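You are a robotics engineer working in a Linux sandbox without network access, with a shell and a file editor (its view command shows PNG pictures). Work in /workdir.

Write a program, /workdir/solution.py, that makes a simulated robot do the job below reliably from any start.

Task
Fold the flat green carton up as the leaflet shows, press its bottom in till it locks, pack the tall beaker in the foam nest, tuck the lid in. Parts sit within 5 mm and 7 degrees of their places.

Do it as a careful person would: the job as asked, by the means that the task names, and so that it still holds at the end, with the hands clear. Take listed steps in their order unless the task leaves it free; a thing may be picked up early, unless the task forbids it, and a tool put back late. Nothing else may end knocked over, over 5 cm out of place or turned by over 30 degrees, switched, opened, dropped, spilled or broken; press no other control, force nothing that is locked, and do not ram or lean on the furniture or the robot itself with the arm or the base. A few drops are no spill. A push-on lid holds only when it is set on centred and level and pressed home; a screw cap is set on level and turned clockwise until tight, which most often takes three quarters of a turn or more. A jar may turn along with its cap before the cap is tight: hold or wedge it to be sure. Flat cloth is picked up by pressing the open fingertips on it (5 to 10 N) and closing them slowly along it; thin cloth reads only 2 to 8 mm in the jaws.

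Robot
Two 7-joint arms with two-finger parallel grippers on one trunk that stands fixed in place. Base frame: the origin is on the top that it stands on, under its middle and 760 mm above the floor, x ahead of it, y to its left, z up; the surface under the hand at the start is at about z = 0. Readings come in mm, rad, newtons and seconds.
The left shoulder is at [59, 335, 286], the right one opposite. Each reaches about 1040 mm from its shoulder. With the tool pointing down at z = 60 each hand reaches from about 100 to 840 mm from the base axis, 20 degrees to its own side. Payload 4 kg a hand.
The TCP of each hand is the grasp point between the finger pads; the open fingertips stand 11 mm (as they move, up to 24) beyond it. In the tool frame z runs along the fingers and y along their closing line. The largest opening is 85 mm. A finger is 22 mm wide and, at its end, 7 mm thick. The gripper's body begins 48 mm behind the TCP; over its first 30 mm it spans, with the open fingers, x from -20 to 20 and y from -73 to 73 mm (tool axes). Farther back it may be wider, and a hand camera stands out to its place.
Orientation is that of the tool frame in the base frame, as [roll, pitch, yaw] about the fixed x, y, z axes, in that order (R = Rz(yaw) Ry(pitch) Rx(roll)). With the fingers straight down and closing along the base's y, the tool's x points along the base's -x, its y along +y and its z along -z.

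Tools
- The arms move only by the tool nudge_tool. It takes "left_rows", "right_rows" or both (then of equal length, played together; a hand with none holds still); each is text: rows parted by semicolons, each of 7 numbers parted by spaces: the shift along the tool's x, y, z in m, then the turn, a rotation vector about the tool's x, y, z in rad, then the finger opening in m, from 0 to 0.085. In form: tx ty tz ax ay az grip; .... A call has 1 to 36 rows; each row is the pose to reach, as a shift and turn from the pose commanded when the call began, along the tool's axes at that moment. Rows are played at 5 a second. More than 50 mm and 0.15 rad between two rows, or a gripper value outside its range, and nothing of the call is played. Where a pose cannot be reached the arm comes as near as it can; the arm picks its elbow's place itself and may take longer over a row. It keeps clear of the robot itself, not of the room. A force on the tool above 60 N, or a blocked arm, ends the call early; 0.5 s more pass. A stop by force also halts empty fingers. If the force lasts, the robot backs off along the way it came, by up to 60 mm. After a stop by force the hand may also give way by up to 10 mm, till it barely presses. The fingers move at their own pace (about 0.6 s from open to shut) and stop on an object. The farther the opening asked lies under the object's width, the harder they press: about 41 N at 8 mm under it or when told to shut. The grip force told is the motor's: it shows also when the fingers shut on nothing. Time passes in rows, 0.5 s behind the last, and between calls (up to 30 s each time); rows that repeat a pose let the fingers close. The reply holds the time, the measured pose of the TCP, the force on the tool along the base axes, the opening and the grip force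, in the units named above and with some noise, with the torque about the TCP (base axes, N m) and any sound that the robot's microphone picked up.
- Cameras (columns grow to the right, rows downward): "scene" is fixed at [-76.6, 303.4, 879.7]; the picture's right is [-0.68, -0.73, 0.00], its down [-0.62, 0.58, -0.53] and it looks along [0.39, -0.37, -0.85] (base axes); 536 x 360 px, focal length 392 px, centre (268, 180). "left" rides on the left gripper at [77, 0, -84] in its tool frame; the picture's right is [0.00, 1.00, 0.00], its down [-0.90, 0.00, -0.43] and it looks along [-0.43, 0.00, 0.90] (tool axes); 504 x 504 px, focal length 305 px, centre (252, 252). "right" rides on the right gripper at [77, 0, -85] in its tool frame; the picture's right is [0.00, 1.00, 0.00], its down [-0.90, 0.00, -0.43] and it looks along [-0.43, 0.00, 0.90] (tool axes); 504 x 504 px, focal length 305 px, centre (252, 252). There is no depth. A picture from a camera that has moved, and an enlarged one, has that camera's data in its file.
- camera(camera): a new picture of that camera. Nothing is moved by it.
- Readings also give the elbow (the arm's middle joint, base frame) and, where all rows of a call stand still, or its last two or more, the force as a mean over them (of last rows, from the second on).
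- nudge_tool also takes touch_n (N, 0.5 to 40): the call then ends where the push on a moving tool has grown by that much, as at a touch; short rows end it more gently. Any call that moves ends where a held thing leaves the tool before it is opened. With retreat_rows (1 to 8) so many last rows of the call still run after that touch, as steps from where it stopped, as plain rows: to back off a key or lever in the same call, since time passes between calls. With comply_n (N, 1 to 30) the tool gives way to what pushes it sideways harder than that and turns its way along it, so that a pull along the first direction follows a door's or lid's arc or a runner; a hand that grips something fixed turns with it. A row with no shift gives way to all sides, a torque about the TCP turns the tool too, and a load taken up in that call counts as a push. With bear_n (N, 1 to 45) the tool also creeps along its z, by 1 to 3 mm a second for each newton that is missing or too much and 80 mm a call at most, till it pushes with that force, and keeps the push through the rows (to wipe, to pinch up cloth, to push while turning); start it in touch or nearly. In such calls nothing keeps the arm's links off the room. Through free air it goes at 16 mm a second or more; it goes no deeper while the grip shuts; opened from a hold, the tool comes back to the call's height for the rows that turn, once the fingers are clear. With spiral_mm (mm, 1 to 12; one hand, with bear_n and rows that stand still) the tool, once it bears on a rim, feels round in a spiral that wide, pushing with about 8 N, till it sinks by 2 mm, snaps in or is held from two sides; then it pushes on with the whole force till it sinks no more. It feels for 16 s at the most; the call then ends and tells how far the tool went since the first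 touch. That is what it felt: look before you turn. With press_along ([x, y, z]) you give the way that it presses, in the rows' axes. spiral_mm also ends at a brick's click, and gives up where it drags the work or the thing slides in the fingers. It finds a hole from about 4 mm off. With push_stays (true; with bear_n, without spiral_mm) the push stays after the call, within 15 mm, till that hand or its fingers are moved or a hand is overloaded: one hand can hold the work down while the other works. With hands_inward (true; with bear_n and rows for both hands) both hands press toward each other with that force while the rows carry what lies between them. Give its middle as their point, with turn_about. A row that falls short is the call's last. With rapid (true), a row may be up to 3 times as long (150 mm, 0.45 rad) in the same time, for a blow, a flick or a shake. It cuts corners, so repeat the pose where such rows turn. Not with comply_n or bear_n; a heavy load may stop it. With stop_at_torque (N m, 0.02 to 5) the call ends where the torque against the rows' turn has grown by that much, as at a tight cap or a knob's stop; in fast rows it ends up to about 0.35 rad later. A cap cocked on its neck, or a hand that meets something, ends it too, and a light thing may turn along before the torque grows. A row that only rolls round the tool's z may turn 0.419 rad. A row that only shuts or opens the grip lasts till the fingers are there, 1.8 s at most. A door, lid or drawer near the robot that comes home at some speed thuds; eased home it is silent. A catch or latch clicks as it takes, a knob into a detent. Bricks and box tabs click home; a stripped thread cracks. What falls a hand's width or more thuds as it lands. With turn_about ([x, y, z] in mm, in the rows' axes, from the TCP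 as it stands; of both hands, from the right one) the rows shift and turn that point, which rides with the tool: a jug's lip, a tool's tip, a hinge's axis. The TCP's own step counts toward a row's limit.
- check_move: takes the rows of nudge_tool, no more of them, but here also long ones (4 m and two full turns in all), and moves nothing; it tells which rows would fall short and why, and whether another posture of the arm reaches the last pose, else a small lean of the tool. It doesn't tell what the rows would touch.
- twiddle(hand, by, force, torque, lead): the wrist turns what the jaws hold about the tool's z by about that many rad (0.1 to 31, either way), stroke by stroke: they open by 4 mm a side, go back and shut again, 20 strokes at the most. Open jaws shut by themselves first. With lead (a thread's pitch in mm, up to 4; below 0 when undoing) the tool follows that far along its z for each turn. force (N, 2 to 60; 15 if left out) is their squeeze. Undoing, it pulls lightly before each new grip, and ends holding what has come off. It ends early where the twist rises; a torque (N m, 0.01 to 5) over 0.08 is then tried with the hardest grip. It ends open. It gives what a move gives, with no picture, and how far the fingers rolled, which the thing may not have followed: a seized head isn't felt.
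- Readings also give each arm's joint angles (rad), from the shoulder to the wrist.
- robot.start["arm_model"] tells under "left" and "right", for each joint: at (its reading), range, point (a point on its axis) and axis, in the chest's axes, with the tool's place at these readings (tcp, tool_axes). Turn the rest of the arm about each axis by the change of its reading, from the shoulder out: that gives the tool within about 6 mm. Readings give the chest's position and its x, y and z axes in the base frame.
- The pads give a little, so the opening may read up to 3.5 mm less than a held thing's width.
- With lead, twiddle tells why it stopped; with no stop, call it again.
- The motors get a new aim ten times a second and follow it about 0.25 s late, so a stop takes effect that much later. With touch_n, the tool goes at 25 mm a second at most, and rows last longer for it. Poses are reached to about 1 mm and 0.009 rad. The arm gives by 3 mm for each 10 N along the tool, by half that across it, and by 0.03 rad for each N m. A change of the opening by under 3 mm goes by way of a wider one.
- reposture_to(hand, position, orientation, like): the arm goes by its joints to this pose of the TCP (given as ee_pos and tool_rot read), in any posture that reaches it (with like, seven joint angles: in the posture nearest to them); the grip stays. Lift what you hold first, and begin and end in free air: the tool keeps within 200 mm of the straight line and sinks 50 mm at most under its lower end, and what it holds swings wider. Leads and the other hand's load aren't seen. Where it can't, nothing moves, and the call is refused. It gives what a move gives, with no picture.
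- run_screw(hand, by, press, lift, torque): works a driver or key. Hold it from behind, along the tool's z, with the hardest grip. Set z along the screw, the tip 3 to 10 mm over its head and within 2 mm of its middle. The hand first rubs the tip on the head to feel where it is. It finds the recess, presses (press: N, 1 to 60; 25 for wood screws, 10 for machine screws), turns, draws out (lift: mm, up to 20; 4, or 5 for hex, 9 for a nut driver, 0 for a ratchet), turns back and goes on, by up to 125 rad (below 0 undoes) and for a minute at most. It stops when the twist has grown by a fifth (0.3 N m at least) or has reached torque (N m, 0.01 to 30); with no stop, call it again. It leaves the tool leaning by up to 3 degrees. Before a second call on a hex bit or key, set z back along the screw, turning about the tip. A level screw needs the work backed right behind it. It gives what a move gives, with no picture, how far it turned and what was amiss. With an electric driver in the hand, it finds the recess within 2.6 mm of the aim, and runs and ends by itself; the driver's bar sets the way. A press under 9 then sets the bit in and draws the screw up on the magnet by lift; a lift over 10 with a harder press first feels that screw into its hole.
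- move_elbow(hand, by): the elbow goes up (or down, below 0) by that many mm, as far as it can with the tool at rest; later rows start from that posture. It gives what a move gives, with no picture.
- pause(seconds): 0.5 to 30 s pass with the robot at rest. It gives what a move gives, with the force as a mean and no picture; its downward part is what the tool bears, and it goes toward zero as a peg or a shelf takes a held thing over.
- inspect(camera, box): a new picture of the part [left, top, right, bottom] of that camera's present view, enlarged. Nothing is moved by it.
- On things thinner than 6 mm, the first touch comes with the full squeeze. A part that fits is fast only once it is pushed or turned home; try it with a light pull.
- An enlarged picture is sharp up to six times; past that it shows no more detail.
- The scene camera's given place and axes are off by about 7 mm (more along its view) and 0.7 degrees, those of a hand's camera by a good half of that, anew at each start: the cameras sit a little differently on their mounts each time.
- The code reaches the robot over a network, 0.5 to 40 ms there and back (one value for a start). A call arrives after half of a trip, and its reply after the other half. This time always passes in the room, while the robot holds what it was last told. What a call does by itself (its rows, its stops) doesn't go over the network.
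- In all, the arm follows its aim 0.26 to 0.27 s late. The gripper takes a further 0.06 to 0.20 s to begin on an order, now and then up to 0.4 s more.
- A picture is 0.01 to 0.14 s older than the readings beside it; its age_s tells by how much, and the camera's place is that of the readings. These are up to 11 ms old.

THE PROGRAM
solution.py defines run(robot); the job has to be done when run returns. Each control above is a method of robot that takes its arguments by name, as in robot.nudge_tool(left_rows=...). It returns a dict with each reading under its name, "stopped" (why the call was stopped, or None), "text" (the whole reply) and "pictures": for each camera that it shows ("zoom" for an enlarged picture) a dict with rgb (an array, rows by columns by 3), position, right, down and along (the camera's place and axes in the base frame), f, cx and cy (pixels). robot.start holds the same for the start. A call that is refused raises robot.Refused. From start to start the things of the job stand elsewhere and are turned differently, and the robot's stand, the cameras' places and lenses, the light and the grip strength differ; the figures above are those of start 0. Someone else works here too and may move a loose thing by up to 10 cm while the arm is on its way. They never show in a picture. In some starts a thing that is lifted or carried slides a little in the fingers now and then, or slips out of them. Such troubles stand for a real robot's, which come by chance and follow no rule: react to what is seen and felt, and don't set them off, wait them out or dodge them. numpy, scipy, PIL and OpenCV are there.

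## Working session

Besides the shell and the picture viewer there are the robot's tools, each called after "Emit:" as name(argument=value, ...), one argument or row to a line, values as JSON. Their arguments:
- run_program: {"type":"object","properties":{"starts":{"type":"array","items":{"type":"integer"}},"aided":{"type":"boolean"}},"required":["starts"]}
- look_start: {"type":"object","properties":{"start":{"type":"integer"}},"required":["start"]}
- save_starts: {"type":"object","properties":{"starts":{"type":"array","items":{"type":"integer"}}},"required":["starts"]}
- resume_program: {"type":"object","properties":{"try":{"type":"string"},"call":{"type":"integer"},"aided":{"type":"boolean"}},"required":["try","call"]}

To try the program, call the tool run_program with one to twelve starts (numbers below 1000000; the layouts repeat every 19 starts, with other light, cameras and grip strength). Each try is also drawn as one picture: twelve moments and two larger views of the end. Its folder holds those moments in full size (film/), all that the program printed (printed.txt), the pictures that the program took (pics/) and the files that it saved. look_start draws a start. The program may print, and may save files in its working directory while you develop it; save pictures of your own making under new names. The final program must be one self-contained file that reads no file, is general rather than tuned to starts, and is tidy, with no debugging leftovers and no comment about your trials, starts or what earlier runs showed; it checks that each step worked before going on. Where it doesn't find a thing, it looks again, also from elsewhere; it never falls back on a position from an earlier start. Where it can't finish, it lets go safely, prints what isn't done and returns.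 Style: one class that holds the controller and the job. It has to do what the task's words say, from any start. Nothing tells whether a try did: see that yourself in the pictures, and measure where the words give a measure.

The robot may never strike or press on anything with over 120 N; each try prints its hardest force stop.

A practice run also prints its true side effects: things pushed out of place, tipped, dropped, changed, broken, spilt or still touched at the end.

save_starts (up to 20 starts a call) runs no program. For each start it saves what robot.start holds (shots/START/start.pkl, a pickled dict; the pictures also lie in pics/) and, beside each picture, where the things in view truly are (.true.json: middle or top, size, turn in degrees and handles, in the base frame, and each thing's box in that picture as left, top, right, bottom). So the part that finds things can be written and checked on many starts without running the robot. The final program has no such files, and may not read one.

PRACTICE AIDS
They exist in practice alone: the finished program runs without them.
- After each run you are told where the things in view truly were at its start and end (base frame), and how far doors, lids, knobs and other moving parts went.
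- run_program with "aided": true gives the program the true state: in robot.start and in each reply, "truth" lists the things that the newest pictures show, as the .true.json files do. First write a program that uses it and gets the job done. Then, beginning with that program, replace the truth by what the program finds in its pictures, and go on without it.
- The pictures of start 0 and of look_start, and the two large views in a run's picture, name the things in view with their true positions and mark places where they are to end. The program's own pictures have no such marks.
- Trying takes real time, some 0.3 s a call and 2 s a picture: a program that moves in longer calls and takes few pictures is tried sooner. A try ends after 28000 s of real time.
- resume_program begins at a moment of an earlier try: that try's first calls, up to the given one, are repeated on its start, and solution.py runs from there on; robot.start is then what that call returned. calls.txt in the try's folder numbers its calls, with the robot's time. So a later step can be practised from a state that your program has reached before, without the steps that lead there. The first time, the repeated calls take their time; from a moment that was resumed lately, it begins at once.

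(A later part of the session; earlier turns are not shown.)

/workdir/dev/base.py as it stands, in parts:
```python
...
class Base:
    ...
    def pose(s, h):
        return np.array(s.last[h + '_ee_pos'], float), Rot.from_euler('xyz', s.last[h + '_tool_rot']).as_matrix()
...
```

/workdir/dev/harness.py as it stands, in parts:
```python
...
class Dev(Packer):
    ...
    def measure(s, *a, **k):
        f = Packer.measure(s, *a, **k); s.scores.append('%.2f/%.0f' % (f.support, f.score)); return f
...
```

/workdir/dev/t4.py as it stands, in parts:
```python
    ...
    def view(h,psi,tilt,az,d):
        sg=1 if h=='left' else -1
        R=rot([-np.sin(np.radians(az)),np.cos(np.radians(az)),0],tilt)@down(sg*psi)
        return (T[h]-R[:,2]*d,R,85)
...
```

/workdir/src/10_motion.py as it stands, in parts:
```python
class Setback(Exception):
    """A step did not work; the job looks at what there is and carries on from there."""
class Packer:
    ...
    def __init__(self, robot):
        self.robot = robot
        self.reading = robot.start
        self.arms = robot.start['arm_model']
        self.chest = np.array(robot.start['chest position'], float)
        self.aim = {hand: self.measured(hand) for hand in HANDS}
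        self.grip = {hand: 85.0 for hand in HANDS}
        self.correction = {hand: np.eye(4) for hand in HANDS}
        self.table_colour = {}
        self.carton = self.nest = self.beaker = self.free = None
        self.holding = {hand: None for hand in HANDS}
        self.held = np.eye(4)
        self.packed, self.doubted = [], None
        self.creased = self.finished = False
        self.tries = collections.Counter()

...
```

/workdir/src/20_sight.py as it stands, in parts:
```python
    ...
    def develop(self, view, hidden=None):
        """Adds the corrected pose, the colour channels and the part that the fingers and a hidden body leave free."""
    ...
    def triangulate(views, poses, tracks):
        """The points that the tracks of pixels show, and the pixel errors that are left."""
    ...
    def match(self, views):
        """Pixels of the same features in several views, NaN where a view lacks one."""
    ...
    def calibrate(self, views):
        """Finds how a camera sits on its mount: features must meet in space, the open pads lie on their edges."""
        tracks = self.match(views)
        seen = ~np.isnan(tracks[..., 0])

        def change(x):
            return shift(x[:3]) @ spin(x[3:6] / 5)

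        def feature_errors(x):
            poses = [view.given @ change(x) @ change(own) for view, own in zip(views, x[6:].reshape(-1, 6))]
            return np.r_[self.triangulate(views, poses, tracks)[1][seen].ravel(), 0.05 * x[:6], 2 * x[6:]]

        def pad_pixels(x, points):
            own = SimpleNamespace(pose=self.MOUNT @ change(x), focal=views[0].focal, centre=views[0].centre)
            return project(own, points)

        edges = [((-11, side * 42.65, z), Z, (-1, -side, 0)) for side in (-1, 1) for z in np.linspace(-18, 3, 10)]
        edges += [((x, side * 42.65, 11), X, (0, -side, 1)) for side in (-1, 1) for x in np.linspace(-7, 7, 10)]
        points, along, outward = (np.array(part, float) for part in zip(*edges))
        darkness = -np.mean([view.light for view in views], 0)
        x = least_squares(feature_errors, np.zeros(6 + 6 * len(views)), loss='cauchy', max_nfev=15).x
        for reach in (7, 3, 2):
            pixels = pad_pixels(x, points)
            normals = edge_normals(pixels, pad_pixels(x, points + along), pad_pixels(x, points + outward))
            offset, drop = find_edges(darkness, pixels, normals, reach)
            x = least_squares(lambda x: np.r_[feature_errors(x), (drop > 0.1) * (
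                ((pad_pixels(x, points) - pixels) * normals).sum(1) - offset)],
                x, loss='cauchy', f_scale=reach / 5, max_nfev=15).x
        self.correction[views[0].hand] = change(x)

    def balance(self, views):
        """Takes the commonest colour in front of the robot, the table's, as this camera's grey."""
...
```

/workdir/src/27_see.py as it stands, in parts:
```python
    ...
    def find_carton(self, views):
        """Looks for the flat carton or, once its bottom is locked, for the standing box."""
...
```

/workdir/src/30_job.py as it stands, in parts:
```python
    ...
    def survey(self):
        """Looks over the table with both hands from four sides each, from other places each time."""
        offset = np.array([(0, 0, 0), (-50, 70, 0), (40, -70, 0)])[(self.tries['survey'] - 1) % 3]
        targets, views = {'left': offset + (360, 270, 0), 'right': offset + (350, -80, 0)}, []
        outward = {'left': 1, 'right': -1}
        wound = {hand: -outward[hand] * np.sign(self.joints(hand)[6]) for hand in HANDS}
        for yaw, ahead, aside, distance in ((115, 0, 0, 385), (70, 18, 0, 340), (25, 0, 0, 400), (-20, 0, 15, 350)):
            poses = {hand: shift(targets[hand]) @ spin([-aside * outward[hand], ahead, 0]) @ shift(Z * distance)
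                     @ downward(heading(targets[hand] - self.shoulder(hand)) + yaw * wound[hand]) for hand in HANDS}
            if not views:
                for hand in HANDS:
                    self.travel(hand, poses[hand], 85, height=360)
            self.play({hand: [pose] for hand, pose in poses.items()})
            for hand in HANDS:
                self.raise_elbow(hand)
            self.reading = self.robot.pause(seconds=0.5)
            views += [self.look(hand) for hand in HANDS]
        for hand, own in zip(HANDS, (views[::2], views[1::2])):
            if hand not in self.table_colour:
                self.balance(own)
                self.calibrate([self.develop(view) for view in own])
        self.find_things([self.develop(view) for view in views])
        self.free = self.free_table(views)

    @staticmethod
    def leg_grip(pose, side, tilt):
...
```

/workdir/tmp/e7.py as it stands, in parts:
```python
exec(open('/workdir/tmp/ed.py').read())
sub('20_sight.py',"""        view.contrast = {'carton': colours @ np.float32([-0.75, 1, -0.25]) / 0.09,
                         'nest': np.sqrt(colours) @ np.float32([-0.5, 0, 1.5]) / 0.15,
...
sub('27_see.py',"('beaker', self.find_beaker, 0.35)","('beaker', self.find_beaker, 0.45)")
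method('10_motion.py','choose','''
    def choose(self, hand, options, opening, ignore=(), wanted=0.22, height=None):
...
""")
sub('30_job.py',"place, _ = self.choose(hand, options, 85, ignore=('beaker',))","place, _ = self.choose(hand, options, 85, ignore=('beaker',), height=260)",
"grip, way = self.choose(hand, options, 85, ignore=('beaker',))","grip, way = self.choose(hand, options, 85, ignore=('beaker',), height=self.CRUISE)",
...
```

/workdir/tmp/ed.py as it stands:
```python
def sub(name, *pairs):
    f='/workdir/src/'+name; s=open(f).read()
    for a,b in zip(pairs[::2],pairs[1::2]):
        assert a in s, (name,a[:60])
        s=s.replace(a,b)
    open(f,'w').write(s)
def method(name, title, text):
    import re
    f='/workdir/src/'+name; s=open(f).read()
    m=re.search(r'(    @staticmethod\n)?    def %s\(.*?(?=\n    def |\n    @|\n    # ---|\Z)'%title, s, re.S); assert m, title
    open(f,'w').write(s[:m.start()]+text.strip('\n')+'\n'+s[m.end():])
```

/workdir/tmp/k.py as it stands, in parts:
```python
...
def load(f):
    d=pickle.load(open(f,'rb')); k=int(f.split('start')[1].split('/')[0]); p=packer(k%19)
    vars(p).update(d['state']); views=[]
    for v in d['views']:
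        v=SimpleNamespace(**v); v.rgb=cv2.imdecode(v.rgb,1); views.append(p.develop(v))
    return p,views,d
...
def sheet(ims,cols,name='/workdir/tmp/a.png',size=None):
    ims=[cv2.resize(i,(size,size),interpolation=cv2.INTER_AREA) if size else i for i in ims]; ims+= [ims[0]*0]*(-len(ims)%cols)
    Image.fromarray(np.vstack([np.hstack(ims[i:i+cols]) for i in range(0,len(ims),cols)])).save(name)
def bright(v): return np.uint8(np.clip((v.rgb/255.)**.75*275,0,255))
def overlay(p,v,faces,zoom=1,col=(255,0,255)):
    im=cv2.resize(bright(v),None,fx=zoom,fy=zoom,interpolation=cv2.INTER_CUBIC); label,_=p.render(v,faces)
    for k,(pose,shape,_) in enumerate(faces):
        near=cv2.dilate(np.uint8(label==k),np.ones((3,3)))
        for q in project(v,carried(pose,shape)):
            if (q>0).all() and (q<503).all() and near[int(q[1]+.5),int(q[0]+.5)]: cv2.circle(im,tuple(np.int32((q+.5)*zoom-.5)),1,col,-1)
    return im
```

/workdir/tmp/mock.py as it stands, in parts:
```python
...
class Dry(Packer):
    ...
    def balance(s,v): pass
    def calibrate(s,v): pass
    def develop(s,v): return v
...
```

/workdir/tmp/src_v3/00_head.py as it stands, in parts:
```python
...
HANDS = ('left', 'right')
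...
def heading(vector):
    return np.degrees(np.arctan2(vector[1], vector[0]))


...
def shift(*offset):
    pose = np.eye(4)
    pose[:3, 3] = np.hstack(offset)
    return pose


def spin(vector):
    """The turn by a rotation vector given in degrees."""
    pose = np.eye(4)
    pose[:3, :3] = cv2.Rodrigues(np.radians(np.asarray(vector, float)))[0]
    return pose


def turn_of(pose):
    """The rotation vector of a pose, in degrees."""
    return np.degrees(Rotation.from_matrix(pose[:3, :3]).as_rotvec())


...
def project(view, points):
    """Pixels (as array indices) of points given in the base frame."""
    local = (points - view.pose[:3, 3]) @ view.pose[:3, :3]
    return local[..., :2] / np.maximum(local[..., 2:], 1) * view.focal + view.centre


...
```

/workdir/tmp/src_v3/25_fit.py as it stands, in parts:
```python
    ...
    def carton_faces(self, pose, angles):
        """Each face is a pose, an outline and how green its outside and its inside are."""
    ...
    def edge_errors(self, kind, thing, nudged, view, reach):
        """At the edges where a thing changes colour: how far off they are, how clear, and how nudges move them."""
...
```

```bash
cd /workdir && cat tmp/k.py; cat tmp/tc.py | head -40; ls runs/043_start2017 | grep see | head -20
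```

```text
import pickle, glob, json, sys, time
exec(''.join(open(f).read() for f in sorted(glob.glob('/workdir/src/[0-8]*.py'))))
from PIL import Image
np.set_printoptions(precision=1, suppress=True, linewidth=200)
def truths(k):
    allt={}
    for f in glob.glob(f'/workdir/shots/{k}/pics/*.true.json'):
        t=json.load(open(f)); t=t if isinstance(t,list) else t.get('things',t)
        for x in t: allt[x['name']]=x
    return allt
def packer(k):
    r=SimpleNamespace(start=pickle.load(open(f'/workdir/shots/{k}/start.pkl','rb'))); return Packer(r)
def load(f):
    d=pickle.load(open(f,'rb')); k=int(f.split('start')[1].split('/')[0]); p=packer(k%19)
    vars(p).update(d['state']); views=[]
    for v in d['views']:
        v=SimpleNamespace(**v); v.rgb=cv2.imdecode(v.rgb,1); views.append(p.develop(v))
    return p,views,d
def thing(d,name): return next((t for t in (d['truth'] or [])[::-1] if t['name']==name),None)
def sheet(ims,cols,name='/workdir/tmp/a.png',size=None):
    ims=[cv2.resize(i,(size,size),interpolation=cv2.INTER_AREA) if size else i for i in ims]; ims+= [ims[0]*0]*(-len(ims)%cols)
    Image.fromarray(np.vstack([np.hstack(ims[i:i+cols]) for i in range(0,len(ims),cols)])).save(name)
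def bright(v): return np.uint8(np.clip((v.rgb/255.)**.75*275,0,255))
def overlay(p,v,faces,zoom=1,col=(255,0,255)):
    im=cv2.resize(bright(v),None,fx=zoom,fy=zoom,interpolation=cv2.INTER_CUBIC); label,_=p.render(v,faces)
    for k,(pose,shape,_) in enumerate(faces):
        near=cv2.dilate(np.uint8(label==k),np.ones((3,3)))
        for q in project(v,carried(pose,shape)):
            if (q>0).all() and (q<503).all() and near[int(q[1]+.5),int(q[0]+.5)]: cv2.circle(im,tuple(np.int32((q+.5)*zoom-.5)),1,col,-1)
    return im
exec(open('/workdir/tmp/k.py').read())
from multiprocessing import Pool
import re
def one(f):
    p,vs,d=load(f); st=d['args'][0]
    if d['pose'] is None: return None
    T=d['pose']
    if st=='held' and len(d['args'])==1 and d['step']=='open_tube': st='lifted'
    if '040' in f and st in ('held','lifted'): T=T@shift(1.7*Y)
    if st not in sys.argv[2]: return None
    try: p.see_carton(vs,st,*d['args'][1:])
    except Setback: return st,np.ones(6)*99,0,f[5:-11]
    e=inverse(T)@p.carton.pose; at=np.array({'held':[0,-60,-50.],'lifted':[-30,60,0],'lying':[-40,-120,0],'standing':[0,60,-49]}[st])
    return st,np.r_[carried(e,at)-at,turn_of(e)],p.carton.support,f[5:-11]+' '+' '.join('%s=%.0f(%.0f)'%(k,p.carton.angles[k],v) for k,v in sorted(d['angles'].items()) if abs(v-p.carton.angles[k])>6)
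if __name__=='__main__':
    cv2.setNumThreads(1); R=[r for r in Pool(2).map(one,sorted(glob.glob(sys.argv[1]))) if r]
    for st in sys.argv[2].split(','):
        Q=[r for r in R if r[0]==st]; E=np.array([r[1] for r in Q if r[2]])
        print(st,len(Q),'mean',E.mean(0),'sd',E.std(0),'sup',np.sort([r[2] for r in Q])[:4].round(2).tolist())
        for k,r in enumerate(sorted(Q,key=lambda r:-abs(r[1][:3]).max())):
            if k<2 or '=' in r[3] or not r[2]: print('  ',r[3],r[1],round(r[2],2))
see_020_things.pkl
see_025_carton.pkl
see_041_carton.pkl
see_053_carton.pkl
see_064_carton.pkl
see_078_carton.pkl
see_093_carton.pkl
see_105_carton.pkl
see_117_carton.pkl
see_129_carton.pkl
see_141_carton.pkl
see_153_carton.pkl
see_165_carton.pkl
see_177_carton.pkl
see_189_carton.pkl
see_201_carton.pkl
see_213_carton.pkl
see_231_carton.pkl
see_239_carton.pkl
see_244_nest.pkl
```

```bash
cd /workdir && export OMP_NUM_THREADS=1 OPENBLAS_NUM_THREADS=1; cat > tmp/s.py <<'E'
exec(open('/workdir/tmp/k.py').read())
ims=[]
for n in (93,105,213):
    p,vs,d=load(f'runs/043_start2017/see_{n:03d}_carton.pkl')
    ims+=[bright(v)[20:400,60:440] for v in vs]
sheet(ims,3)
ims=[]
for f in ('030','033','139'):
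    p,vs,d=load(f'runs/043_start2019/see_{f}_carton.pkl')
    ims+=[overlay(p,vs[0],p.carton_faces(p.carton.pose,p.carton.angles))]
sheet(ims,3,'/workdir/tmp/b.png')
E
python3 tmp/s.py
```

```text
(no output)
```

View /workdir/tmp/a.png

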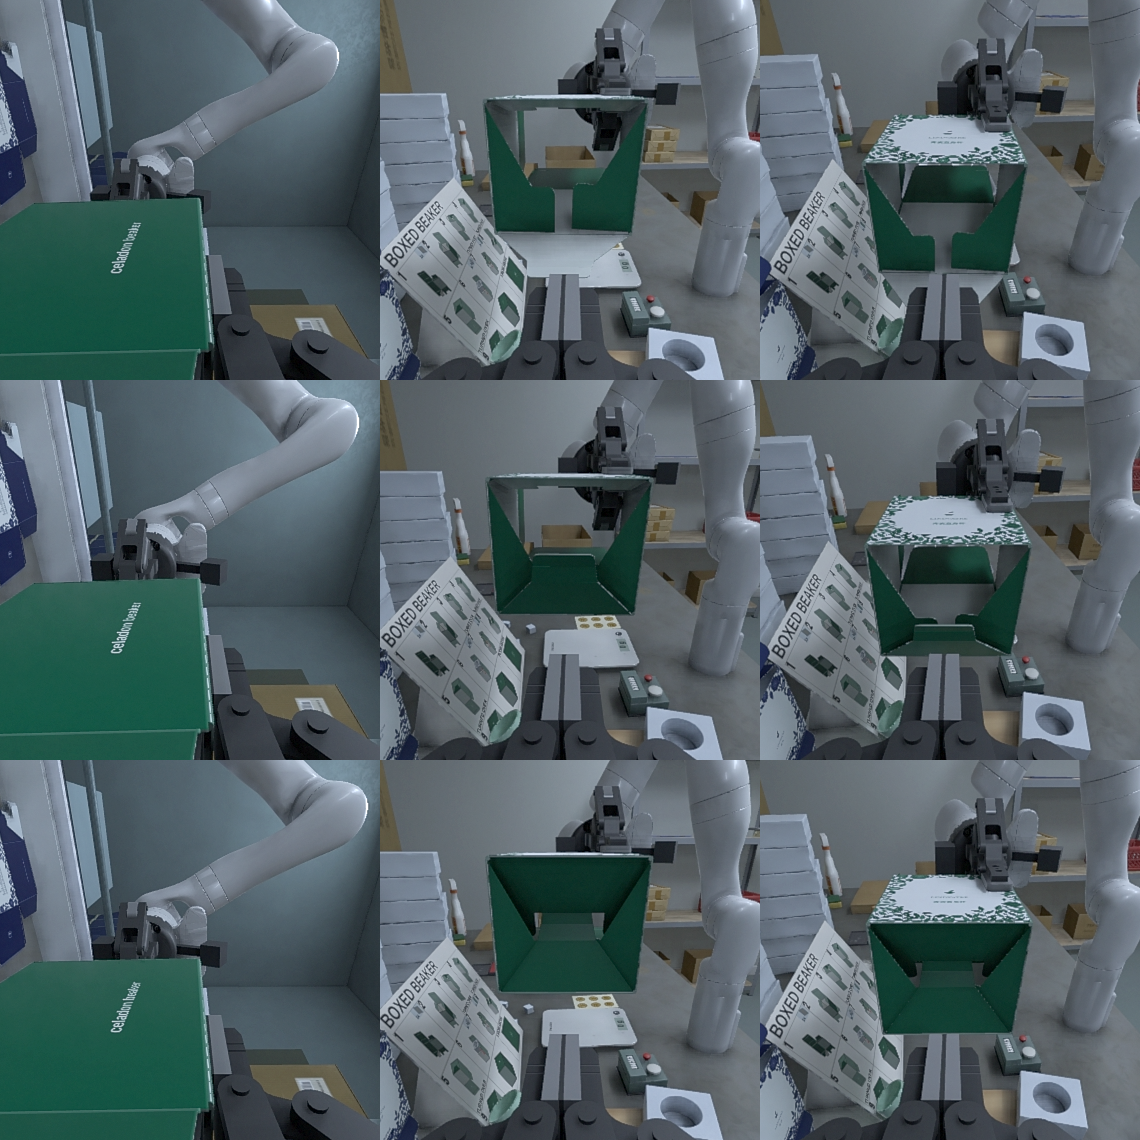

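View /workdir/tmp/b.png

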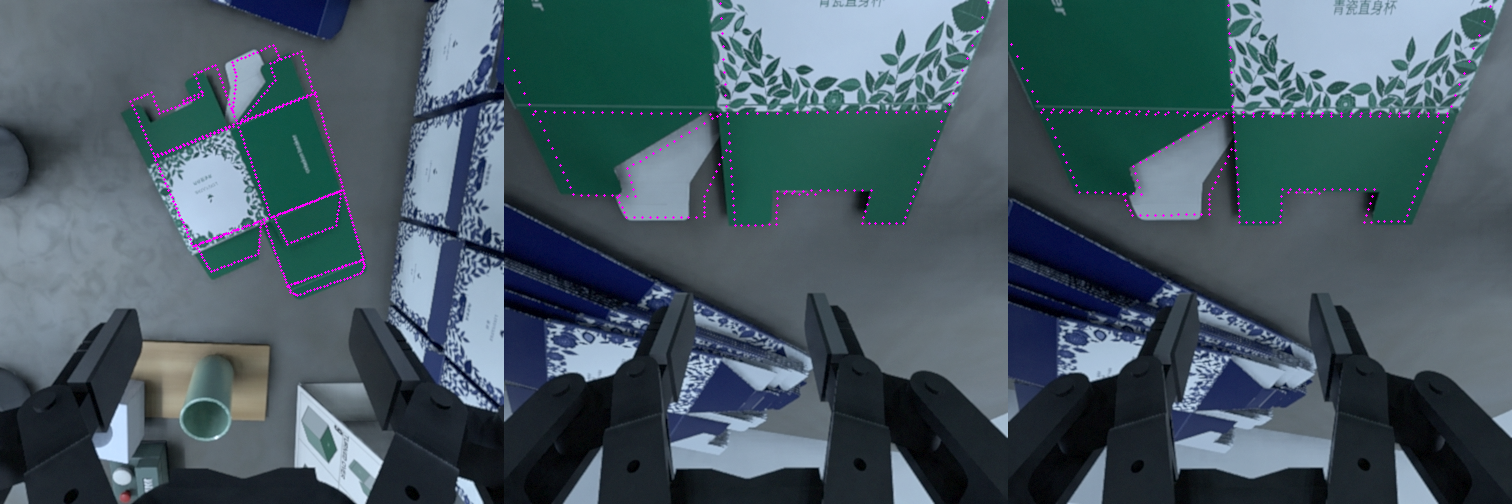

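```bash
cd /workdir && export OMP_NUM_THREADS=1 OPENBLAS_NUM_THREADS=1; cat > tmp/s.py <<'E'
exec(open('/workdir/tmp/k.py').read())
for f in sorted(glob.glob('runs/04[123]_start*/see_0[1-4]?_carton.pkl'))[::3]+['runs/043_start2019/see_033_carton.pkl','runs/043_start2019/see_139_carton.pkl']:
    p,vs,d=load(f)
    if d['args'][0]!='lying': continue
    v=vs[0]
    t=p.measure('carton',p.carton,vs,p.carton.pose,(4, 4, 0.2, 0.1, 0.1, 2),dict(tube=1, notched=4, hook2=4, lid=4))
    o,c,m=p.edge_errors('carton',t,[t],v,2)
    g=v.green>0.4
    print(f[5:-11],'sup %.2f'%t.support,'n',len(o),'clar %.2f'%c.mean(),'|o| %.2f'%np.median(abs(o)),'green %.2f'%np.median(v.green[g]),'contrast %.2f'%np.median(v.contrast['carton'][g]),p.table_colour['left'],p.correction['left'][:3,3],turn_of(p.correction['left']),'tube %.1f'%t.angles['tube'])
E
python3 tmp/s.py
```

```text
041_start0/see_027 sup 0.95 n 88 clar 1.00 |o| 0.20 green 0.87 contrast 6.57 [53.8 52.3 51. ] [ 0.9  1.1 -2. ] [-0.2  0.6  0.6] tube 3.8
041_start1/see_033 sup 0.89 n 88 clar 1.00 |o| 0.16 green 0.69 contrast 4.20 [72.6 74.3 70.2] [3.7 3.5 2.6] [ 0.4 -0.   0.6] tube 3.9
041_start10/see_038 sup 0.87 n 87 clar 1.00 |o| 0.21 green 0.81 contrast 5.60 [65.7 68.3 73.1] [ 1.8 -0.4  4.9] [ 0.1 -0.5 -0.1] tube 4.0
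041_start12/see_025 sup 0.88 n 100 clar 1.00 |o| 0.11 green 0.96 contrast 5.02 [72.4 75.7 78.4] [-0.8  1.6 -5. ] [ 0.1 -0.1  0.3] tube 4.0
041_start15/see_025 sup 0.95 n 106 clar 1.00 |o| 0.12 green 0.98 contrast 4.91 [72.5 78.2 84.1] [0.5 5.  9.4] [-0.5  0.2 -0.2] tube 3.7
041_start17/see_042 sup 0.90 n 92 clar 1.00 |o| 0.21 green 0.92 contrast 5.26 [69.7 73.1 74.9] [-1.6  1.3  1.7] [ 0.1  0.2 -0. ] tube 3.8
042_start1002/see_025 sup 0.95 n 99 clar 1.00 |o| 0.39 green 0.65 contrast 5.72 [67.3 66.2 65.8] [ 1.9 -4.2 -5.6] [-0.1  0.3 -0. ] tube 3.7
042_start1011/see_025 sup 0.77 n 86 clar 1.00 |o| 0.24 green 0.75 contrast 5.37 [69.3 71.7 70.8] [-1.6 -0.2  0.4] [-0.3  0.   0.2] tube 3.9
042_start27/see_030 sup 0.97 n 196 clar 1.00 |o| 0.07 green 0.74 contrast 4.97 [61.1 65.3 69.2] [ 2.2  3.  -6.6] [ 0.2 -0.3  0.2] tube 4.0
042_start37/see_030 sup 0.97 n 206 clar 1.00 |o| 0.12 green 0.62 contrast 4.67 [81.8 82.3 77.9] [-0.7  3.2  1.4] [-0.1 -0.1  0.4] tube 4.0
042_start50013/see_033 sup 0.90 n 89 clar 1.00 |o| 0.32 green 0.82 contrast 4.68 [68.7 69.4 66.4] [ 1.1 -0.  -1.5] [ 0.3 -0.1 -0. ] tube 3.9
042_start50016/see_036 sup 0.91 n 98 clar 1.00 |o| 0.12 green 0.71 contrast 5.44 [63.8 70.7 75.9] [-2.7 -0.8 -1. ] [0.  0.  0.2] tube 3.8
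043_start2014/see_027 sup 0.95 n 91 clar 1.00 |o| 0.22 green 0.84 contrast 6.79 [59.4 61.2 63.9] [-3.8 -2.1  0.9] [-0.1  0.1 -0.1] tube 3.8
043_start2015/see_033 sup 0.95 n 90 clar 1.00 |o| 0.09 green 0.76 contrast 4.44 [71.9 73.2 74. ] [-1.2  4.  -2.5] [ 0.3 -0.2  0. ] tube 4.0
043_start2018/see_025 sup 0.82 n 85 clar 1.00 |o| 0.23 green 0.78 contrast 5.93 [62.6 66.3 69.8] [2.7 2.2 4.2] [ 0.3 -0.  -0.3] tube 3.9
043_start2019/see_033 sup 0.48 n 88 clar 0.72 |o| 1.07 green 1.04 contrast 5.20 [56.4 65.4 71.9] [ -1.7   0.2 -10.5] [-0.3  0.6  0.4] tube 3.9
043_start2019/see_033 sup 0.48 n 88 clar 0.72 |o| 1.07 green 1.04 contrast 5.20 [56.4 65.4 71.9] [ -1.7   0.2 -10.5] [-0.3  0.6  0.4] tube 3.9
043_start2019/see_139 sup 0.56 n 90 clar 0.69 |o| 0.44 green 1.06 contrast 5.01 [56.4 65.4 71.9] [ -1.7   0.2 -10.5] [-0.3  0.6  0.4] tube 4.0
```

```bash
cd /workdir && export OMP_NUM_THREADS=1 OPENBLAS_NUM_THREADS=1; cat > tmp/s.py <<'E'
exec(open('/workdir/tmp/k.py').read())
for f in sorted(glob.glob('runs/043_start2019/see_*_things.pkl')):
    p,vs,d=load(f); out=[]
    for h in HANDS:
        own=[v for v in vs if v.hand==h]; old=p.correction[h]; p.correction[h]=np.eye(4)
        own=[p.develop(v) for v in own]; tr=p.match(own); p.calibrate(own); c=p.correction[h]
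        e=p.triangulate(own,[v.given@c for v in own],tr)[1][~np.isnan(tr[...,0])]
        out+=[h,len(tr),c[:3,3],turn_of(c),'%.2f'%np.median(abs(e)),own[0].focal]
    vs=[p.develop(v) for v in vs]
    t=p.find_carton(vs)
    print(f[-14:-11],*out,'%.2f'%t.support,t.pose[:3,3])
p,vs,d=load('runs/043_start2019/see_019_things.pkl')
ims=[]
for v in vs[::2]:
    im=cv2.resize(bright(v),None,fx=1,fy=1)
    own=SimpleNamespace(pose=p.MOUNT@p.correction['left'],focal=v.focal,centre=v.centre)
    pts=[(-11, side * 42.65, z) for side in (-1, 1) for z in np.linspace(-18, 3, 10)]+[(x, side * 42.65, 11) for side in (-1, 1) for x in np.linspace(-7, 7, 10)]
    for q in project(own,np.array(pts)): im[int(q[1]+.5),int(q[0]+.5)]=(255,0,255)
    ims.append(im)
sheet(ims,2)
E
python3 tmp/s.py
```

```text
019 left 528 [ -1.7   0.2 -10.5] [-0.3  0.6  0.4] 0.63 305.2 right 376 [ 0.6  0.3 10.4] [ 0.4 -0.  -0.2] 0.18 305.2 0.66 [132.2 267.5   6.9]
053 left 595 [ 0.9 -1.6 -3.4] [-0.2  0.7  0. ] 0.13 305.2 right 307 [ 0.7  0.3 10.4] [ 0.4 -0.1 -0.2] 0.21 305.2 0.99 [324.3 289.7   7.2]
079 left 471 [ 0.9 -1.8 -3.2] [-0.2  0.7 -0.1] 0.14 305.2 right 428 [ 0.6  0.3 10.4] [ 0.4 -0.  -0.2] 0.16 305.2 0.99 [324.2 289.7   8.1]
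107 left 544 [ 1.2 -1.6 -3.3] [-0.1  0.6  0.1] 0.12 305.2 right 371 [ 0.6  0.2 10.5] [ 0.4 -0.  -0.2] 0.15 305.2 0.99 [324.2 290.    6.4]
134 left 608 [ 1.  -1.5 -3.4] [-0.2  0.7  0. ] 0.10 305.2 right 294 [ 0.6  0.2 10.4] [ 0.4 -0.  -0.2] 0.18 305.2 0.99 [324.4 289.7   7.3]
159 left 477 [ 0.9 -1.7 -3.3] [-0.2  0.7 -0.1] 0.14 305.2 right 393 [ 0.6  0.2 10.4] [ 0.4 -0.  -0.2] 0.20 305.2 0.99 [324.3 290.    7.1]
```

View /workdir/tmp/a.png

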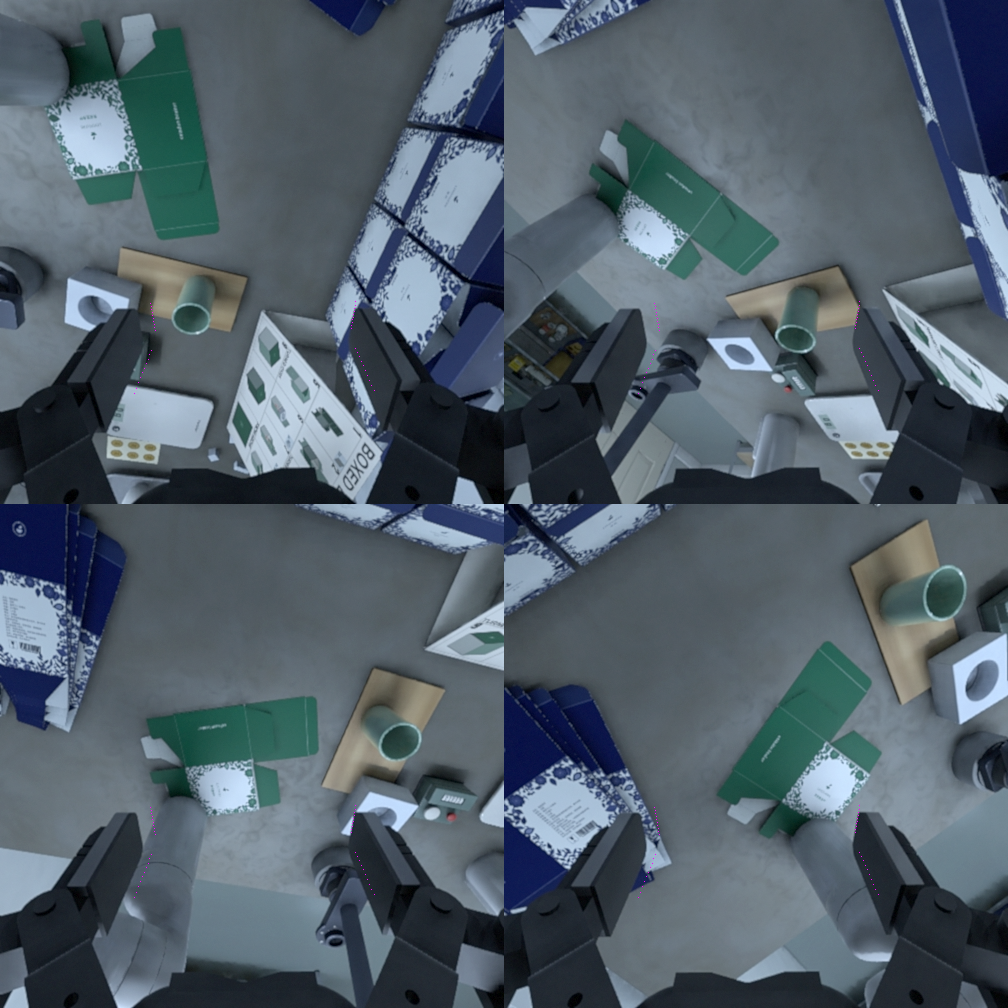

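```bash
cd /workdir && export OMP_NUM_THREADS=1 OPENBLAS_NUM_THREADS=1; cat > tmp/cal.py <<'E'
exec(open('/workdir/tmp/k.py').read())
_ls=least_squares; TR=[]
def least_squares(f,x,**k):
    r=_ls(f,x,**k); TR.append((r.x[:6].round(1).tolist(),r.nfev,round(r.cost),r.status)); return r
def one(f,verbose=False):
    p,vs,d=load(f); out=[]
    for h in HANDS:
        own=[v for v in vs if v.hand==h]; old=p.correction[h]; p.correction[h]=np.eye(4); TR.clear()
        own=[p.develop(v) for v in own]; tr=p.match(own); t0=time.time(); p.calibrate(own); c=p.correction[h]
        e=p.triangulate(own,[v.given@c for v in own],tr)[1][~np.isnan(tr[...,0])]
        out.append((f[5:-11],h,len(tr),c[:3,3].round(1),(c-old)[:3,3].round(1),round(np.median(abs(e)),2),np.abs(np.subtract(TR[0][0][:3],c[:3,3])).max().round(1),round(time.time()-t0,1)))
        if verbose: print(h,*TR,sep='\n  ')
    return out
if __name__=='__main__':
    if len(sys.argv)==2: print(*one(sys.argv[1],True),sep='\n')
    else:
        from multiprocessing import Pool
        cv2.setNumThreads(1); R=sum(Pool(2).map(one,sys.argv[1:]),[])
        print(len(R),'time',np.mean([r[7] for r in R]))
        for key in (lambda r:r[5],lambda r:r[6],lambda r:abs(r[4]).max()):
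            for r in sorted(R,key=key)[-5:]: print(*r)
            print()
E
python3 tmp/cal.py runs/043_start2019/see_019_things.pkl; python3 tmp/cal.py runs/04[123]_start*/see_0[12]?_things.pkl
```

```text
left
  ([-0.0, 1.8, -11.9, -0.4, 0.3, 12.6], 15, 260, 0)
  ([-0.1, 2.1, -10.4, -0.1, 0.9, 10.9], 8, 373, 2)
  ([-0.9, 1.4, -10.2, -0.8, 1.8, 6.7], 11, 163, 2)
  ([-1.7, 0.2, -10.5, -1.3, 2.8, 2.1], 15, 104, 0)
right
  ([0.7, -0.1, 11.5, 2.0, -0.4, -0.5], 8, 276, 2)
  ([0.7, 0.2, 10.4, 2.0, -0.3, -1.0], 9, 377, 2)
  ([0.6, 0.3, 10.4, 2.0, -0.1, -1.2], 4, 165, 2)
  ([0.6, 0.3, 10.4, 2.1, -0.1, -1.2], 5, 105, 2)
('043_start2019/see_019', 'left', 528, array([ -1.7,   0.2, -10.5]), array([0., 0., 0.]), np.float64(0.63), np.float64(1.7), 1.3)
('043_start2019/see_019', 'right', 376, array([ 0.6,  0.3, 10.4]), array([0., 0., 0.]), np.float64(0.18), np.float64(1.1), 0.7)
60 time 0.8866666666666667
043_start2013/see_020 right 344 [ 0.8 -1.5  6. ] [0. 0. 0.] 0.18 2.4 0.8
043_start2019/see_019 right 376 [ 0.6  0.3 10.4] [0. 0. 0.] 0.18 1.1 0.8
042_start37/see_019 right 213 [-1.2  1.5  5.3] [0. 0. 0.] 0.19 4.3 0.6
043_start2015/see_018 right 411 [-1.9  1.6  0.9] [0. 0. 0.] 0.19 3.6 0.9
043_start2019/see_019 left 528 [ -1.7   0.2 -10.5] [0. 0. 0.] 0.63 1.7 1.4

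041_start1/see_018 left 601 [3.7 3.5 2.6] [0. 0. 0.] 0.18 4.4 1.3
041_start15/see_019 right 221 [ 2.9  3.7 -9.6] [0. 0. 0.] 0.17 4.4 0.9
041_start12/see_020 left 259 [-0.8  1.6 -5. ] [0. 0. 0.] 0.16 4.6 0.7
043_start2016/see_022 right 391 [-0.4 -8.7 -1.1] [0. 0. 0.] 0.15 4.9 1.0
041_start15/see_019 left 622 [0.5 5.  9.4] [0. 0. 0.] 0.11 5.0 1.6

043_start2018/see_020 right 533 [ 3.4  1.1 -2. ] [0. 0. 0.] 0.13 1.1 0.8
043_start2019/see_019 left 528 [ -1.7   0.2 -10.5] [0. 0. 0.] 0.63 1.7 1.4
043_start2019/see_019 right 376 [ 0.6  0.3 10.4] [0. 0. 0.] 0.18 1.1 0.8
043_start2020/see_018 left 619 [2.  2.2 9.8] [0. 0. 0.] 0.11 1.3 1.1
043_start2020/see_018 right 344 [-1.4  0.8  1.1] [0. 0. 0.] 0.15 2.0 1.0
```

```bash
cd /workdir && export OMP_NUM_THREADS=1 OPENBLAS_NUM_THREADS=1; python3 - <<'E'
exec(open('/workdir/tmp/ed.py').read())
sub('20_sight.py',"""        x = least_squares(feature_errors, np.zeros(6 + 6 * len(views)), loss='cauchy', max_nfev=15).x
        for reach in (7, 3, 2):
""","""        x = least_squares(feature_errors, np.zeros(6 + 6 * len(views)), loss='soft_l1', max_nfev=25).x
        x = least_squares(feature_errors, x, loss='cauchy', max_nfev=15).x
        for reach in (7, 3, 2):
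""","""        self.correction[views[0].hand] = change(x)
""","""        misfit = np.median(abs(feature_errors(x)))
        if misfit < self.misfit[views[0].hand]:
            self.correction[views[0].hand], self.misfit[views[0].hand] = change(x), misfit
""")
sub('10_motion.py',"        self.table_colour = {}\n","        self.misfit = {hand: np.inf for hand in HANDS}\n        self.table_colour = {}\n")
sub('30_job.py',"""                self.balance(own)
                self.calibrate([self.develop(view) for view in own])
""","""                self.balance(own)
            if self.misfit[hand] > 0.25:
                self.calibrate([self.develop(view) for view in own])
        if max(self.misfit.values()) > 0.35 and self.tries['survey'] < 3:
            raise Setback('the pictures do not fit together')
""")
E
sed -i 's/def calibrate(s,v): pass/def calibrate(s,v): s.misfit[v[0].hand]=0/' tmp/mock.py
python3 tmp/cal.py runs/043_start2019/see_019_things.pkl; python3 tmp/cal.py runs/04[0123]_start*/see_*_things.pkl
```

```text
left
  ([-0.1, 0.7, -9.8, -0.5, -0.5, 15.9], 13, 457, 2)
  ([-0.0, 1.9, -11.9, -0.4, 0.3, 12.7], 13, 260, 2)
  ([-0.1, 2.1, -10.4, -0.1, 0.9, 10.8], 9, 373, 2)
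  ([-0.9, 1.4, -10.1, -0.8, 1.8, 6.7], 11, 163, 2)
  ([-1.6, 0.2, -10.5, -1.2, 2.6, 2.5], 15, 104, 0)
right
  ([0.7, 0.3, 10.7, 2.0, -0.9, 0.5], 11, 550, 2)
  ([0.7, -0.1, 11.5, 2.0, -0.4, -0.5], 5, 276, 2)
  ([0.7, 0.2, 10.4, 2.0, -0.3, -1.0], 9, 377, 2)
  ([0.6, 0.3, 10.4, 2.0, -0.1, -1.2], 4, 165, 2)
  ([0.6, 0.3, 10.4, 2.1, -0.1, -1.2], 5, 105, 2)
('043_start2019/see_019', 'left', 528, array([ -1.6,   0.2, -10.5]), array([ 0.1,  0.1, -0. ]), np.float64(0.6), np.float64(1.5), 1.6)
('043_start2019/see_019', 'right', 376, array([ 0.6,  0.3, 10.4]), array([-0., -0., -0.]), np.float64(0.18), np.float64(0.3), 0.8)
88 time 1.0647727272727272
043_start2019/see_159 right 393 [ 0.6  0.2 10.4] [ 0.  -0.1  0.1] 0.2 1.4 1.2
040_start6/see_117 right 252 [ 1.7  0.8 -0.7] [ 0.  -0.   0.3] 0.21 3.0 0.8
043_start2019/see_053 right 307 [ 0.7  0.3 10.4] [ 0.1  0.  -0. ] 0.21 1.2 1.1
043_start2013/see_207 right 260 [ 0.7 -1.4  6.1] [-0.1  0.1  0.1] 0.27 4.6 1.1
043_start2019/see_019 left 528 [ -1.6   0.2 -10.5] [ 0.1  0.1 -0. ] 0.6 1.5 1.8

042_start37/see_019 right 213 [-1.2  1.5  5.3] [0. 0. 0.] 0.19 6.3 0.7
040_start3/see_022 left 490 [ 4.2 -0.2  7.8] [-0. -0. -0.] 0.14 6.5 1.0
043_start2019/see_079 right 428 [ 0.6  0.3 10.4] [0. 0. 0.] 0.16 6.8 1.2
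043_start2013/see_273 left 209 [1.4 1.1 6.5] [-0.2 -0.  -0. ] 0.13 7.1 0.9
041_start15/see_019 right 221 [ 2.9  3.7 -9.6] [ 0. -0. -0.] 0.17 9.4 1.0

043_start2019/see_053 left 595 [ 0.9 -1.6 -3.4] [ 2.7 -1.7  7.1] 0.13 1.6 1.4
043_start2019/see_134 left 608 [ 1.  -1.5 -3.4] [ 2.7 -1.7  7.1] 0.1 2.2 1.3
043_start2019/see_079 left 471 [ 0.9 -1.8 -3.2] [ 2.6 -2.   7.2] 0.14 5.9 1.2
043_start2019/see_107 left 544 [ 1.2 -1.6 -3.3] [ 2.9 -1.8  7.2] 0.12 2.1 1.2
043_start2019/see_159 left 477 [ 0.9 -1.7 -3.3] [ 2.7 -1.9  7.2] 0.14 3.8 1.2
```

```bash
cd /workdir && export OMP_NUM_THREADS=1 OPENBLAS_NUM_THREADS=1; cat > tmp/s.py <<'E'
exec(open('/workdir/tmp/k.py').read())
p,vs,d=load('runs/043_start2019/see_019_things.pkl')
own=vs[::2]; c=shift(0.9,-1.6,-3.4)@spin([-0.2,0.7,0]); p.correction['left']=c; own=[p.develop(v) for v in own]
tr=p.match(own); seen=~np.isnan(tr[...,0])
for i,j in itertools.combinations(range(4),2):
    k=seen[:,i]&seen[:,j]; P,e=p.triangulate([own[i],own[j]],[own[i].pose,own[j].pose],tr[k][:,[i,j]]); print(i,j,k.sum(),np.median(abs(e)).round(2),np.percentile(P[:,2],[10,30,50]))
t=p.find_carton(own)
for v in own:
    u=p.measure('carton',t,[v],t.pose,(4,4,.2,.1,.1,2)); print(u.pose[:3,3],heading(u.pose[:3,0]).round(1),round(u.support,2), v.given[:3,3])
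E
python3 tmp/s.py; head -22 runs/043_start2019/calls.txt | cut -c1-150; ls runs/043_start2019/pics | head -20; cat runs/043_start2019/pics/*left*.json | head -c 1200
```

```text
0 1 94 0.13 [-2.1  3.7  7.4]
0 2 120 0.17 [-3.3  6.3 11.9]
0 3 183 0.1 [ 5.7 10.8 14. ]
1 2 156 0.15 [-1.5  5.8  8.8]
1 3 139 0.14 [-5.8  1.7  6.8]
2 3 281 0.05 [-0.1  8.8 16.4]
[136.6 265.1   6.9] -159.5 0.84 [341.9 344.3 469.9]
[136.2 264.6   7. ] -159.2 0.84 [529.7 335.1 391.8]
[135.7 264.9   6.9] -159.4 0.83 [433.1 286.7 484.1]
[135.7 265.1   6.9] -159.4 0.84 [423.9 342.2 430.9]
1 3.2 s nudge_tool
2 5.1 s nudge_tool
3 5.8 s nudge_tool
4 6.8 s pause
5 6.8 s camera
6 6.9 s camera
7 8.8 s nudge_tool
8 10.0 s move_elbow
9 11.0 s pause
10 11.0 s camera
11 11.1 s camera
12 12.8 s nudge_tool
13 13.8 s pause
14 13.8 s camera
15 13.9 s camera
16 15.9 s nudge_tool
17 16.9 s pause
18 16.9 s camera
19 17.0 s camera
20 29.7 s nudge_tool
21 32.1 s nudge_tool
22 33.7 s move_elbow
000_left.json
000_left.png
000_right.json
000_right.png
000_scene.json
000_scene.png
006_left.json
006_left.png
007_right.json
007_right.png
012_left.json
012_left.png
013_right.json
013_right.png
016_left.json
016_left.png
017_right.json
017_right.png
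021_left.json
021_left.png
{"position": [349.8, 462.6, 369.1], "right": [0.0016, 1.0, 0.0005], "down": [0.9025, -0.0016, 0.4306], "along": [0.4306, -0.0002, -0.9025], "f": 305.2, "cx": 252.0, "cy": 252.0, "age_s": 0.118}{"position": [341.9, 344.3, 469.9], "right": [0.9754, 0.2204, 0.0014], "down": [0.1987, -0.8821, 0.4273], "along": [0.0954, -0.4164, -0.9041], "f": 305.2, "cx": 252.0, "cy": 252.0, "age_s": 0.12}{"position": [529.7, 335.1, 391.8], "right": [0.8055, -0.5315, -0.262], "down": [-0.3246, -0.7655, 0.5555], "along": [-0.4958, -0.3624, -0.7892], "f": 305.2, "cx": 252.0, "cy": 252.0, "age_s": 0.125}{"position": [433.1, 286.7, 484.1], "right": [0.2205, -0.9754, -0.0012], "down": [-0.8811, -0.1998, 0.4287], "along": [-0.4184, -0.0934, -0.9034], "f": 305.2, "cx": 252.0, "cy": 252.0, "age_s": 0.139}{"position": [423.9, 342.2, 430.9], "right": [-0.5339, -0.8173, 0.2165], "down": [-0.7643, 0.576, 0.2899], "along": [-0.3617, -0.0106, -0.9322], "f": 305.2, "cx": 252.0, "cy": 252.0, "age_s": 0.122}{"position": [370.9, 311.5, 384.9], "right": [1.0, -0.0039, 0.0006], "down": [-0.0039, -0.9704, 0.2416], "along": [-0.0004, -0.2416, -0.9704], "f": 305.2, "cx": 252.0, "cy": 252.0, "age_s": 0.108}{"position": [350.8
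```

```bash
cd /workdir && export OMP_NUM_THREADS=1 OPENBLAS_NUM_THREADS=1; cat > tmp/s.py <<'E'
exec(open('/workdir/tmp/k.py').read())
p,vs,d=load('runs/043_start2019/see_019_things.pkl')
views=vs[::2]; p.correction['left']=np.eye(4); views=[p.develop(v) for v in views]
tracks=p.match(views); seen=~np.isnan(tracks[...,0])
change=lambda x: shift(x[:3]) @ spin(x[3:6] / 5)
def tri(x): return p.triangulate(views,[view.given @ change(x) @ change(own) for view, own in zip(views, x[6:].reshape(-1, 6))],tracks)
def fe(x): return np.r_[tri(x)[1][seen].ravel(), 0.05 * x[:6], 2 * x[6:]]
x0=np.r_[.9,-1.6,-3.4,-1,3.5,0,np.zeros(24)]
print('true cost',np.log1p(fe(x0)**2).sum()/2,np.median(abs(fe(x0))))
for s in (x0,x0*0):
  for fs in (1,.3):
    r=least_squares(fe,s,loss='cauchy',f_scale=fs,max_nfev=40); print(fs,r.x[:6],round(r.cost),np.median(abs(r.fun)).round(2),abs(r.x[6:]).max().round(1))
P,e=tri(x0); bad=abs(e).max((1,2))>1; print(bad.sum(),len(bad))
ims=[bright(v) for v in views]
for k,im in enumerate(ims):
    for t,b in zip(tracks[:,k],bad):
        if not np.isnan(t[0]): cv2.circle(im,tuple(np.int32(t)),2,(255,0,0) if b else (255,255,0),-1)
sheet(ims,2)
E
python3 tmp/s.py
```

```text
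true cost 274.23784656205106 0.12271747954994794
1 [ -0.    1.9 -11.9  -0.4   0.3  12.7] 260 0.12 2.6
0.3 [ 1.  -1.2 -7.4 -1.2  2.8  1.7] 72 0.09 0.3
1 [ -0.    1.9 -11.9  -0.4   0.3  12.7] 260 0.12 2.6
0.3 [ 1.  -1.2 -7.4 -1.2  2.8  1.7] 72 0.09 0.3
70 528
```

View /workdir/tmp/a.png

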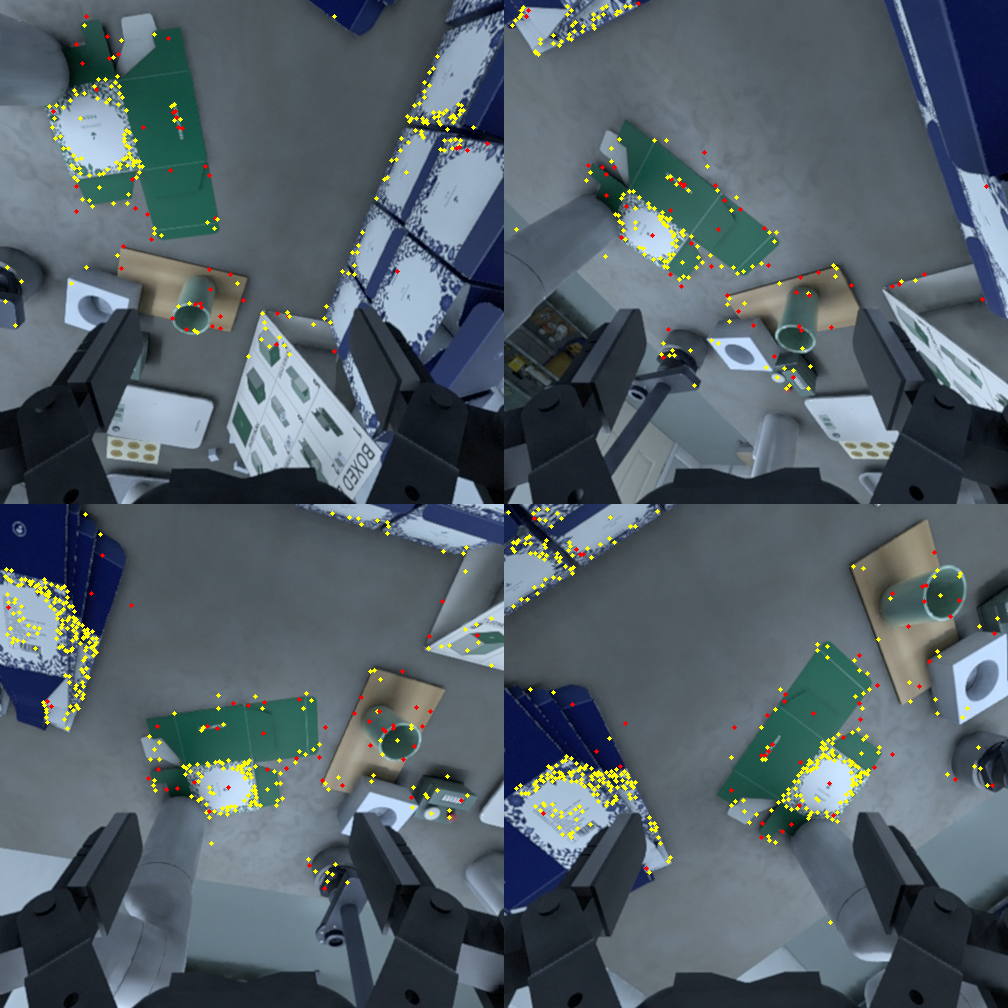

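```bash
cd /workdir && export OMP_NUM_THREADS=1 OPENBLAS_NUM_THREADS=1; python3 - <<'E'
exec(open('/workdir/tmp/ed.py').read())
sub('20_sight.py',"""        x = least_squares(feature_errors, np.zeros(6 + 6 * len(views)), loss='soft_l1', max_nfev=25).x
        x = least_squares(feature_errors, x, loss='cauchy', max_nfev=15).x
        for reach in (7, 3, 2):
""","""        x = np.zeros(6 + 6 * len(views))
        for scale in (1, 0.3):
            x = least_squares(feature_errors, x, loss='cauchy', f_scale=scale, max_nfev=20).x
        for reach in (9, 5, 3, 2):
""","0.05 * x[:6], 2 * x[6:]]","0.05 * x[:3], 0.15 * x[3:6], 2 * x[6:]]","f_scale=reach / 5","f_scale=reach / 6")
E
sed -i 's/TR\[0\]\[0\]/TR[1][0]/' tmp/cal.py
python3 tmp/cal.py runs/043_start2019/see_019_things.pkl; python3 tmp/cal.py runs/04[0123]_start*/see_*_things.pkl | grep -v 2019
```

```text
left
  ([-0.0, 1.7, -11.6, -0.4, 0.5, 12.0], 20, 261, 0)
  ([1.0, -1.2, -7.5, -1.2, 2.8, 1.5], 20, 72, 0)
  ([1.2, -1.9, -3.3, -1.4, 3.1, 0.7], 15, 380, 0)
  ([1.1, -1.6, -3.4, -0.8, 3.2, 0.4], 15, 222, 0)
  ([1.1, -1.7, -3.4, -0.9, 3.2, 0.3], 8, 130, 2)
  ([1.1, -1.7, -3.4, -1.0, 3.2, 0.2], 5, 82, 2)
right
  ([0.7, -0.2, 11.4, 2.0, -0.4, -0.5], 8, 276, 2)
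  ([0.6, 0.1, 11.2, 2.1, -0.1, -1.1], 6, 75, 2)
  ([0.7, 0.2, 10.4, 1.9, -0.3, -1.0], 6, 400, 2)
  ([0.6, 0.2, 10.4, 2.0, -0.2, -1.1], 4, 231, 2)
  ([0.6, 0.3, 10.4, 2.1, -0.1, -1.2], 5, 135, 2)
  ([0.6, 0.3, 10.4, 2.1, -0.1, -1.2], 5, 85, 2)
('043_start2019/see_019', 'left', 528, array([ 1.1, -1.7, -3.4]), array([ 2.8, -1.9,  7.1]), np.float64(0.12), np.float64(4.1), 2.3)
('043_start2019/see_019', 'right', 376, array([ 0.6,  0.3, 10.4]), array([-0.,  0., -0.]), np.float64(0.18), np.float64(0.8), 1.0)
88 time 1.3181818181818181
040_start3/see_022 right 442 [ 4.3  3.1 -8.7] [ 0.  -0.1  0. ] 0.2 2.7 1.5
040_start6/see_117 right 252 [ 1.7  0.8 -0.7] [ 0.  -0.   0.3] 0.21 0.9 1.0
043_start2013/see_207 right 260 [ 0.6 -1.4  6.1] [-0.2  0.1  0.1] 0.29 1.0 1.3

040_start6/see_117 left 295 [-5.2 -0.8 -1.3] [ 0.   0.1 -0.1] 0.14 4.3 1.1
041_start15/see_019 right 221 [ 2.9  3.7 -9.6] [ 0. -0.  0.] 0.16 4.5 1.5
043_start2013/see_273 left 209 [1.4 1.1 6.5] [-0.2 -0.  -0. ] 0.13 5.4 1.1
040_start3/see_022 left 490 [ 4.2 -0.2  7.8] [ 0. -0.  0.] 0.13 5.5 1.7
043_start2013/see_207 left 524 [1.3 1.2 6.5] [-0.3  0.1 -0.1] 0.1 7.1 1.5
```

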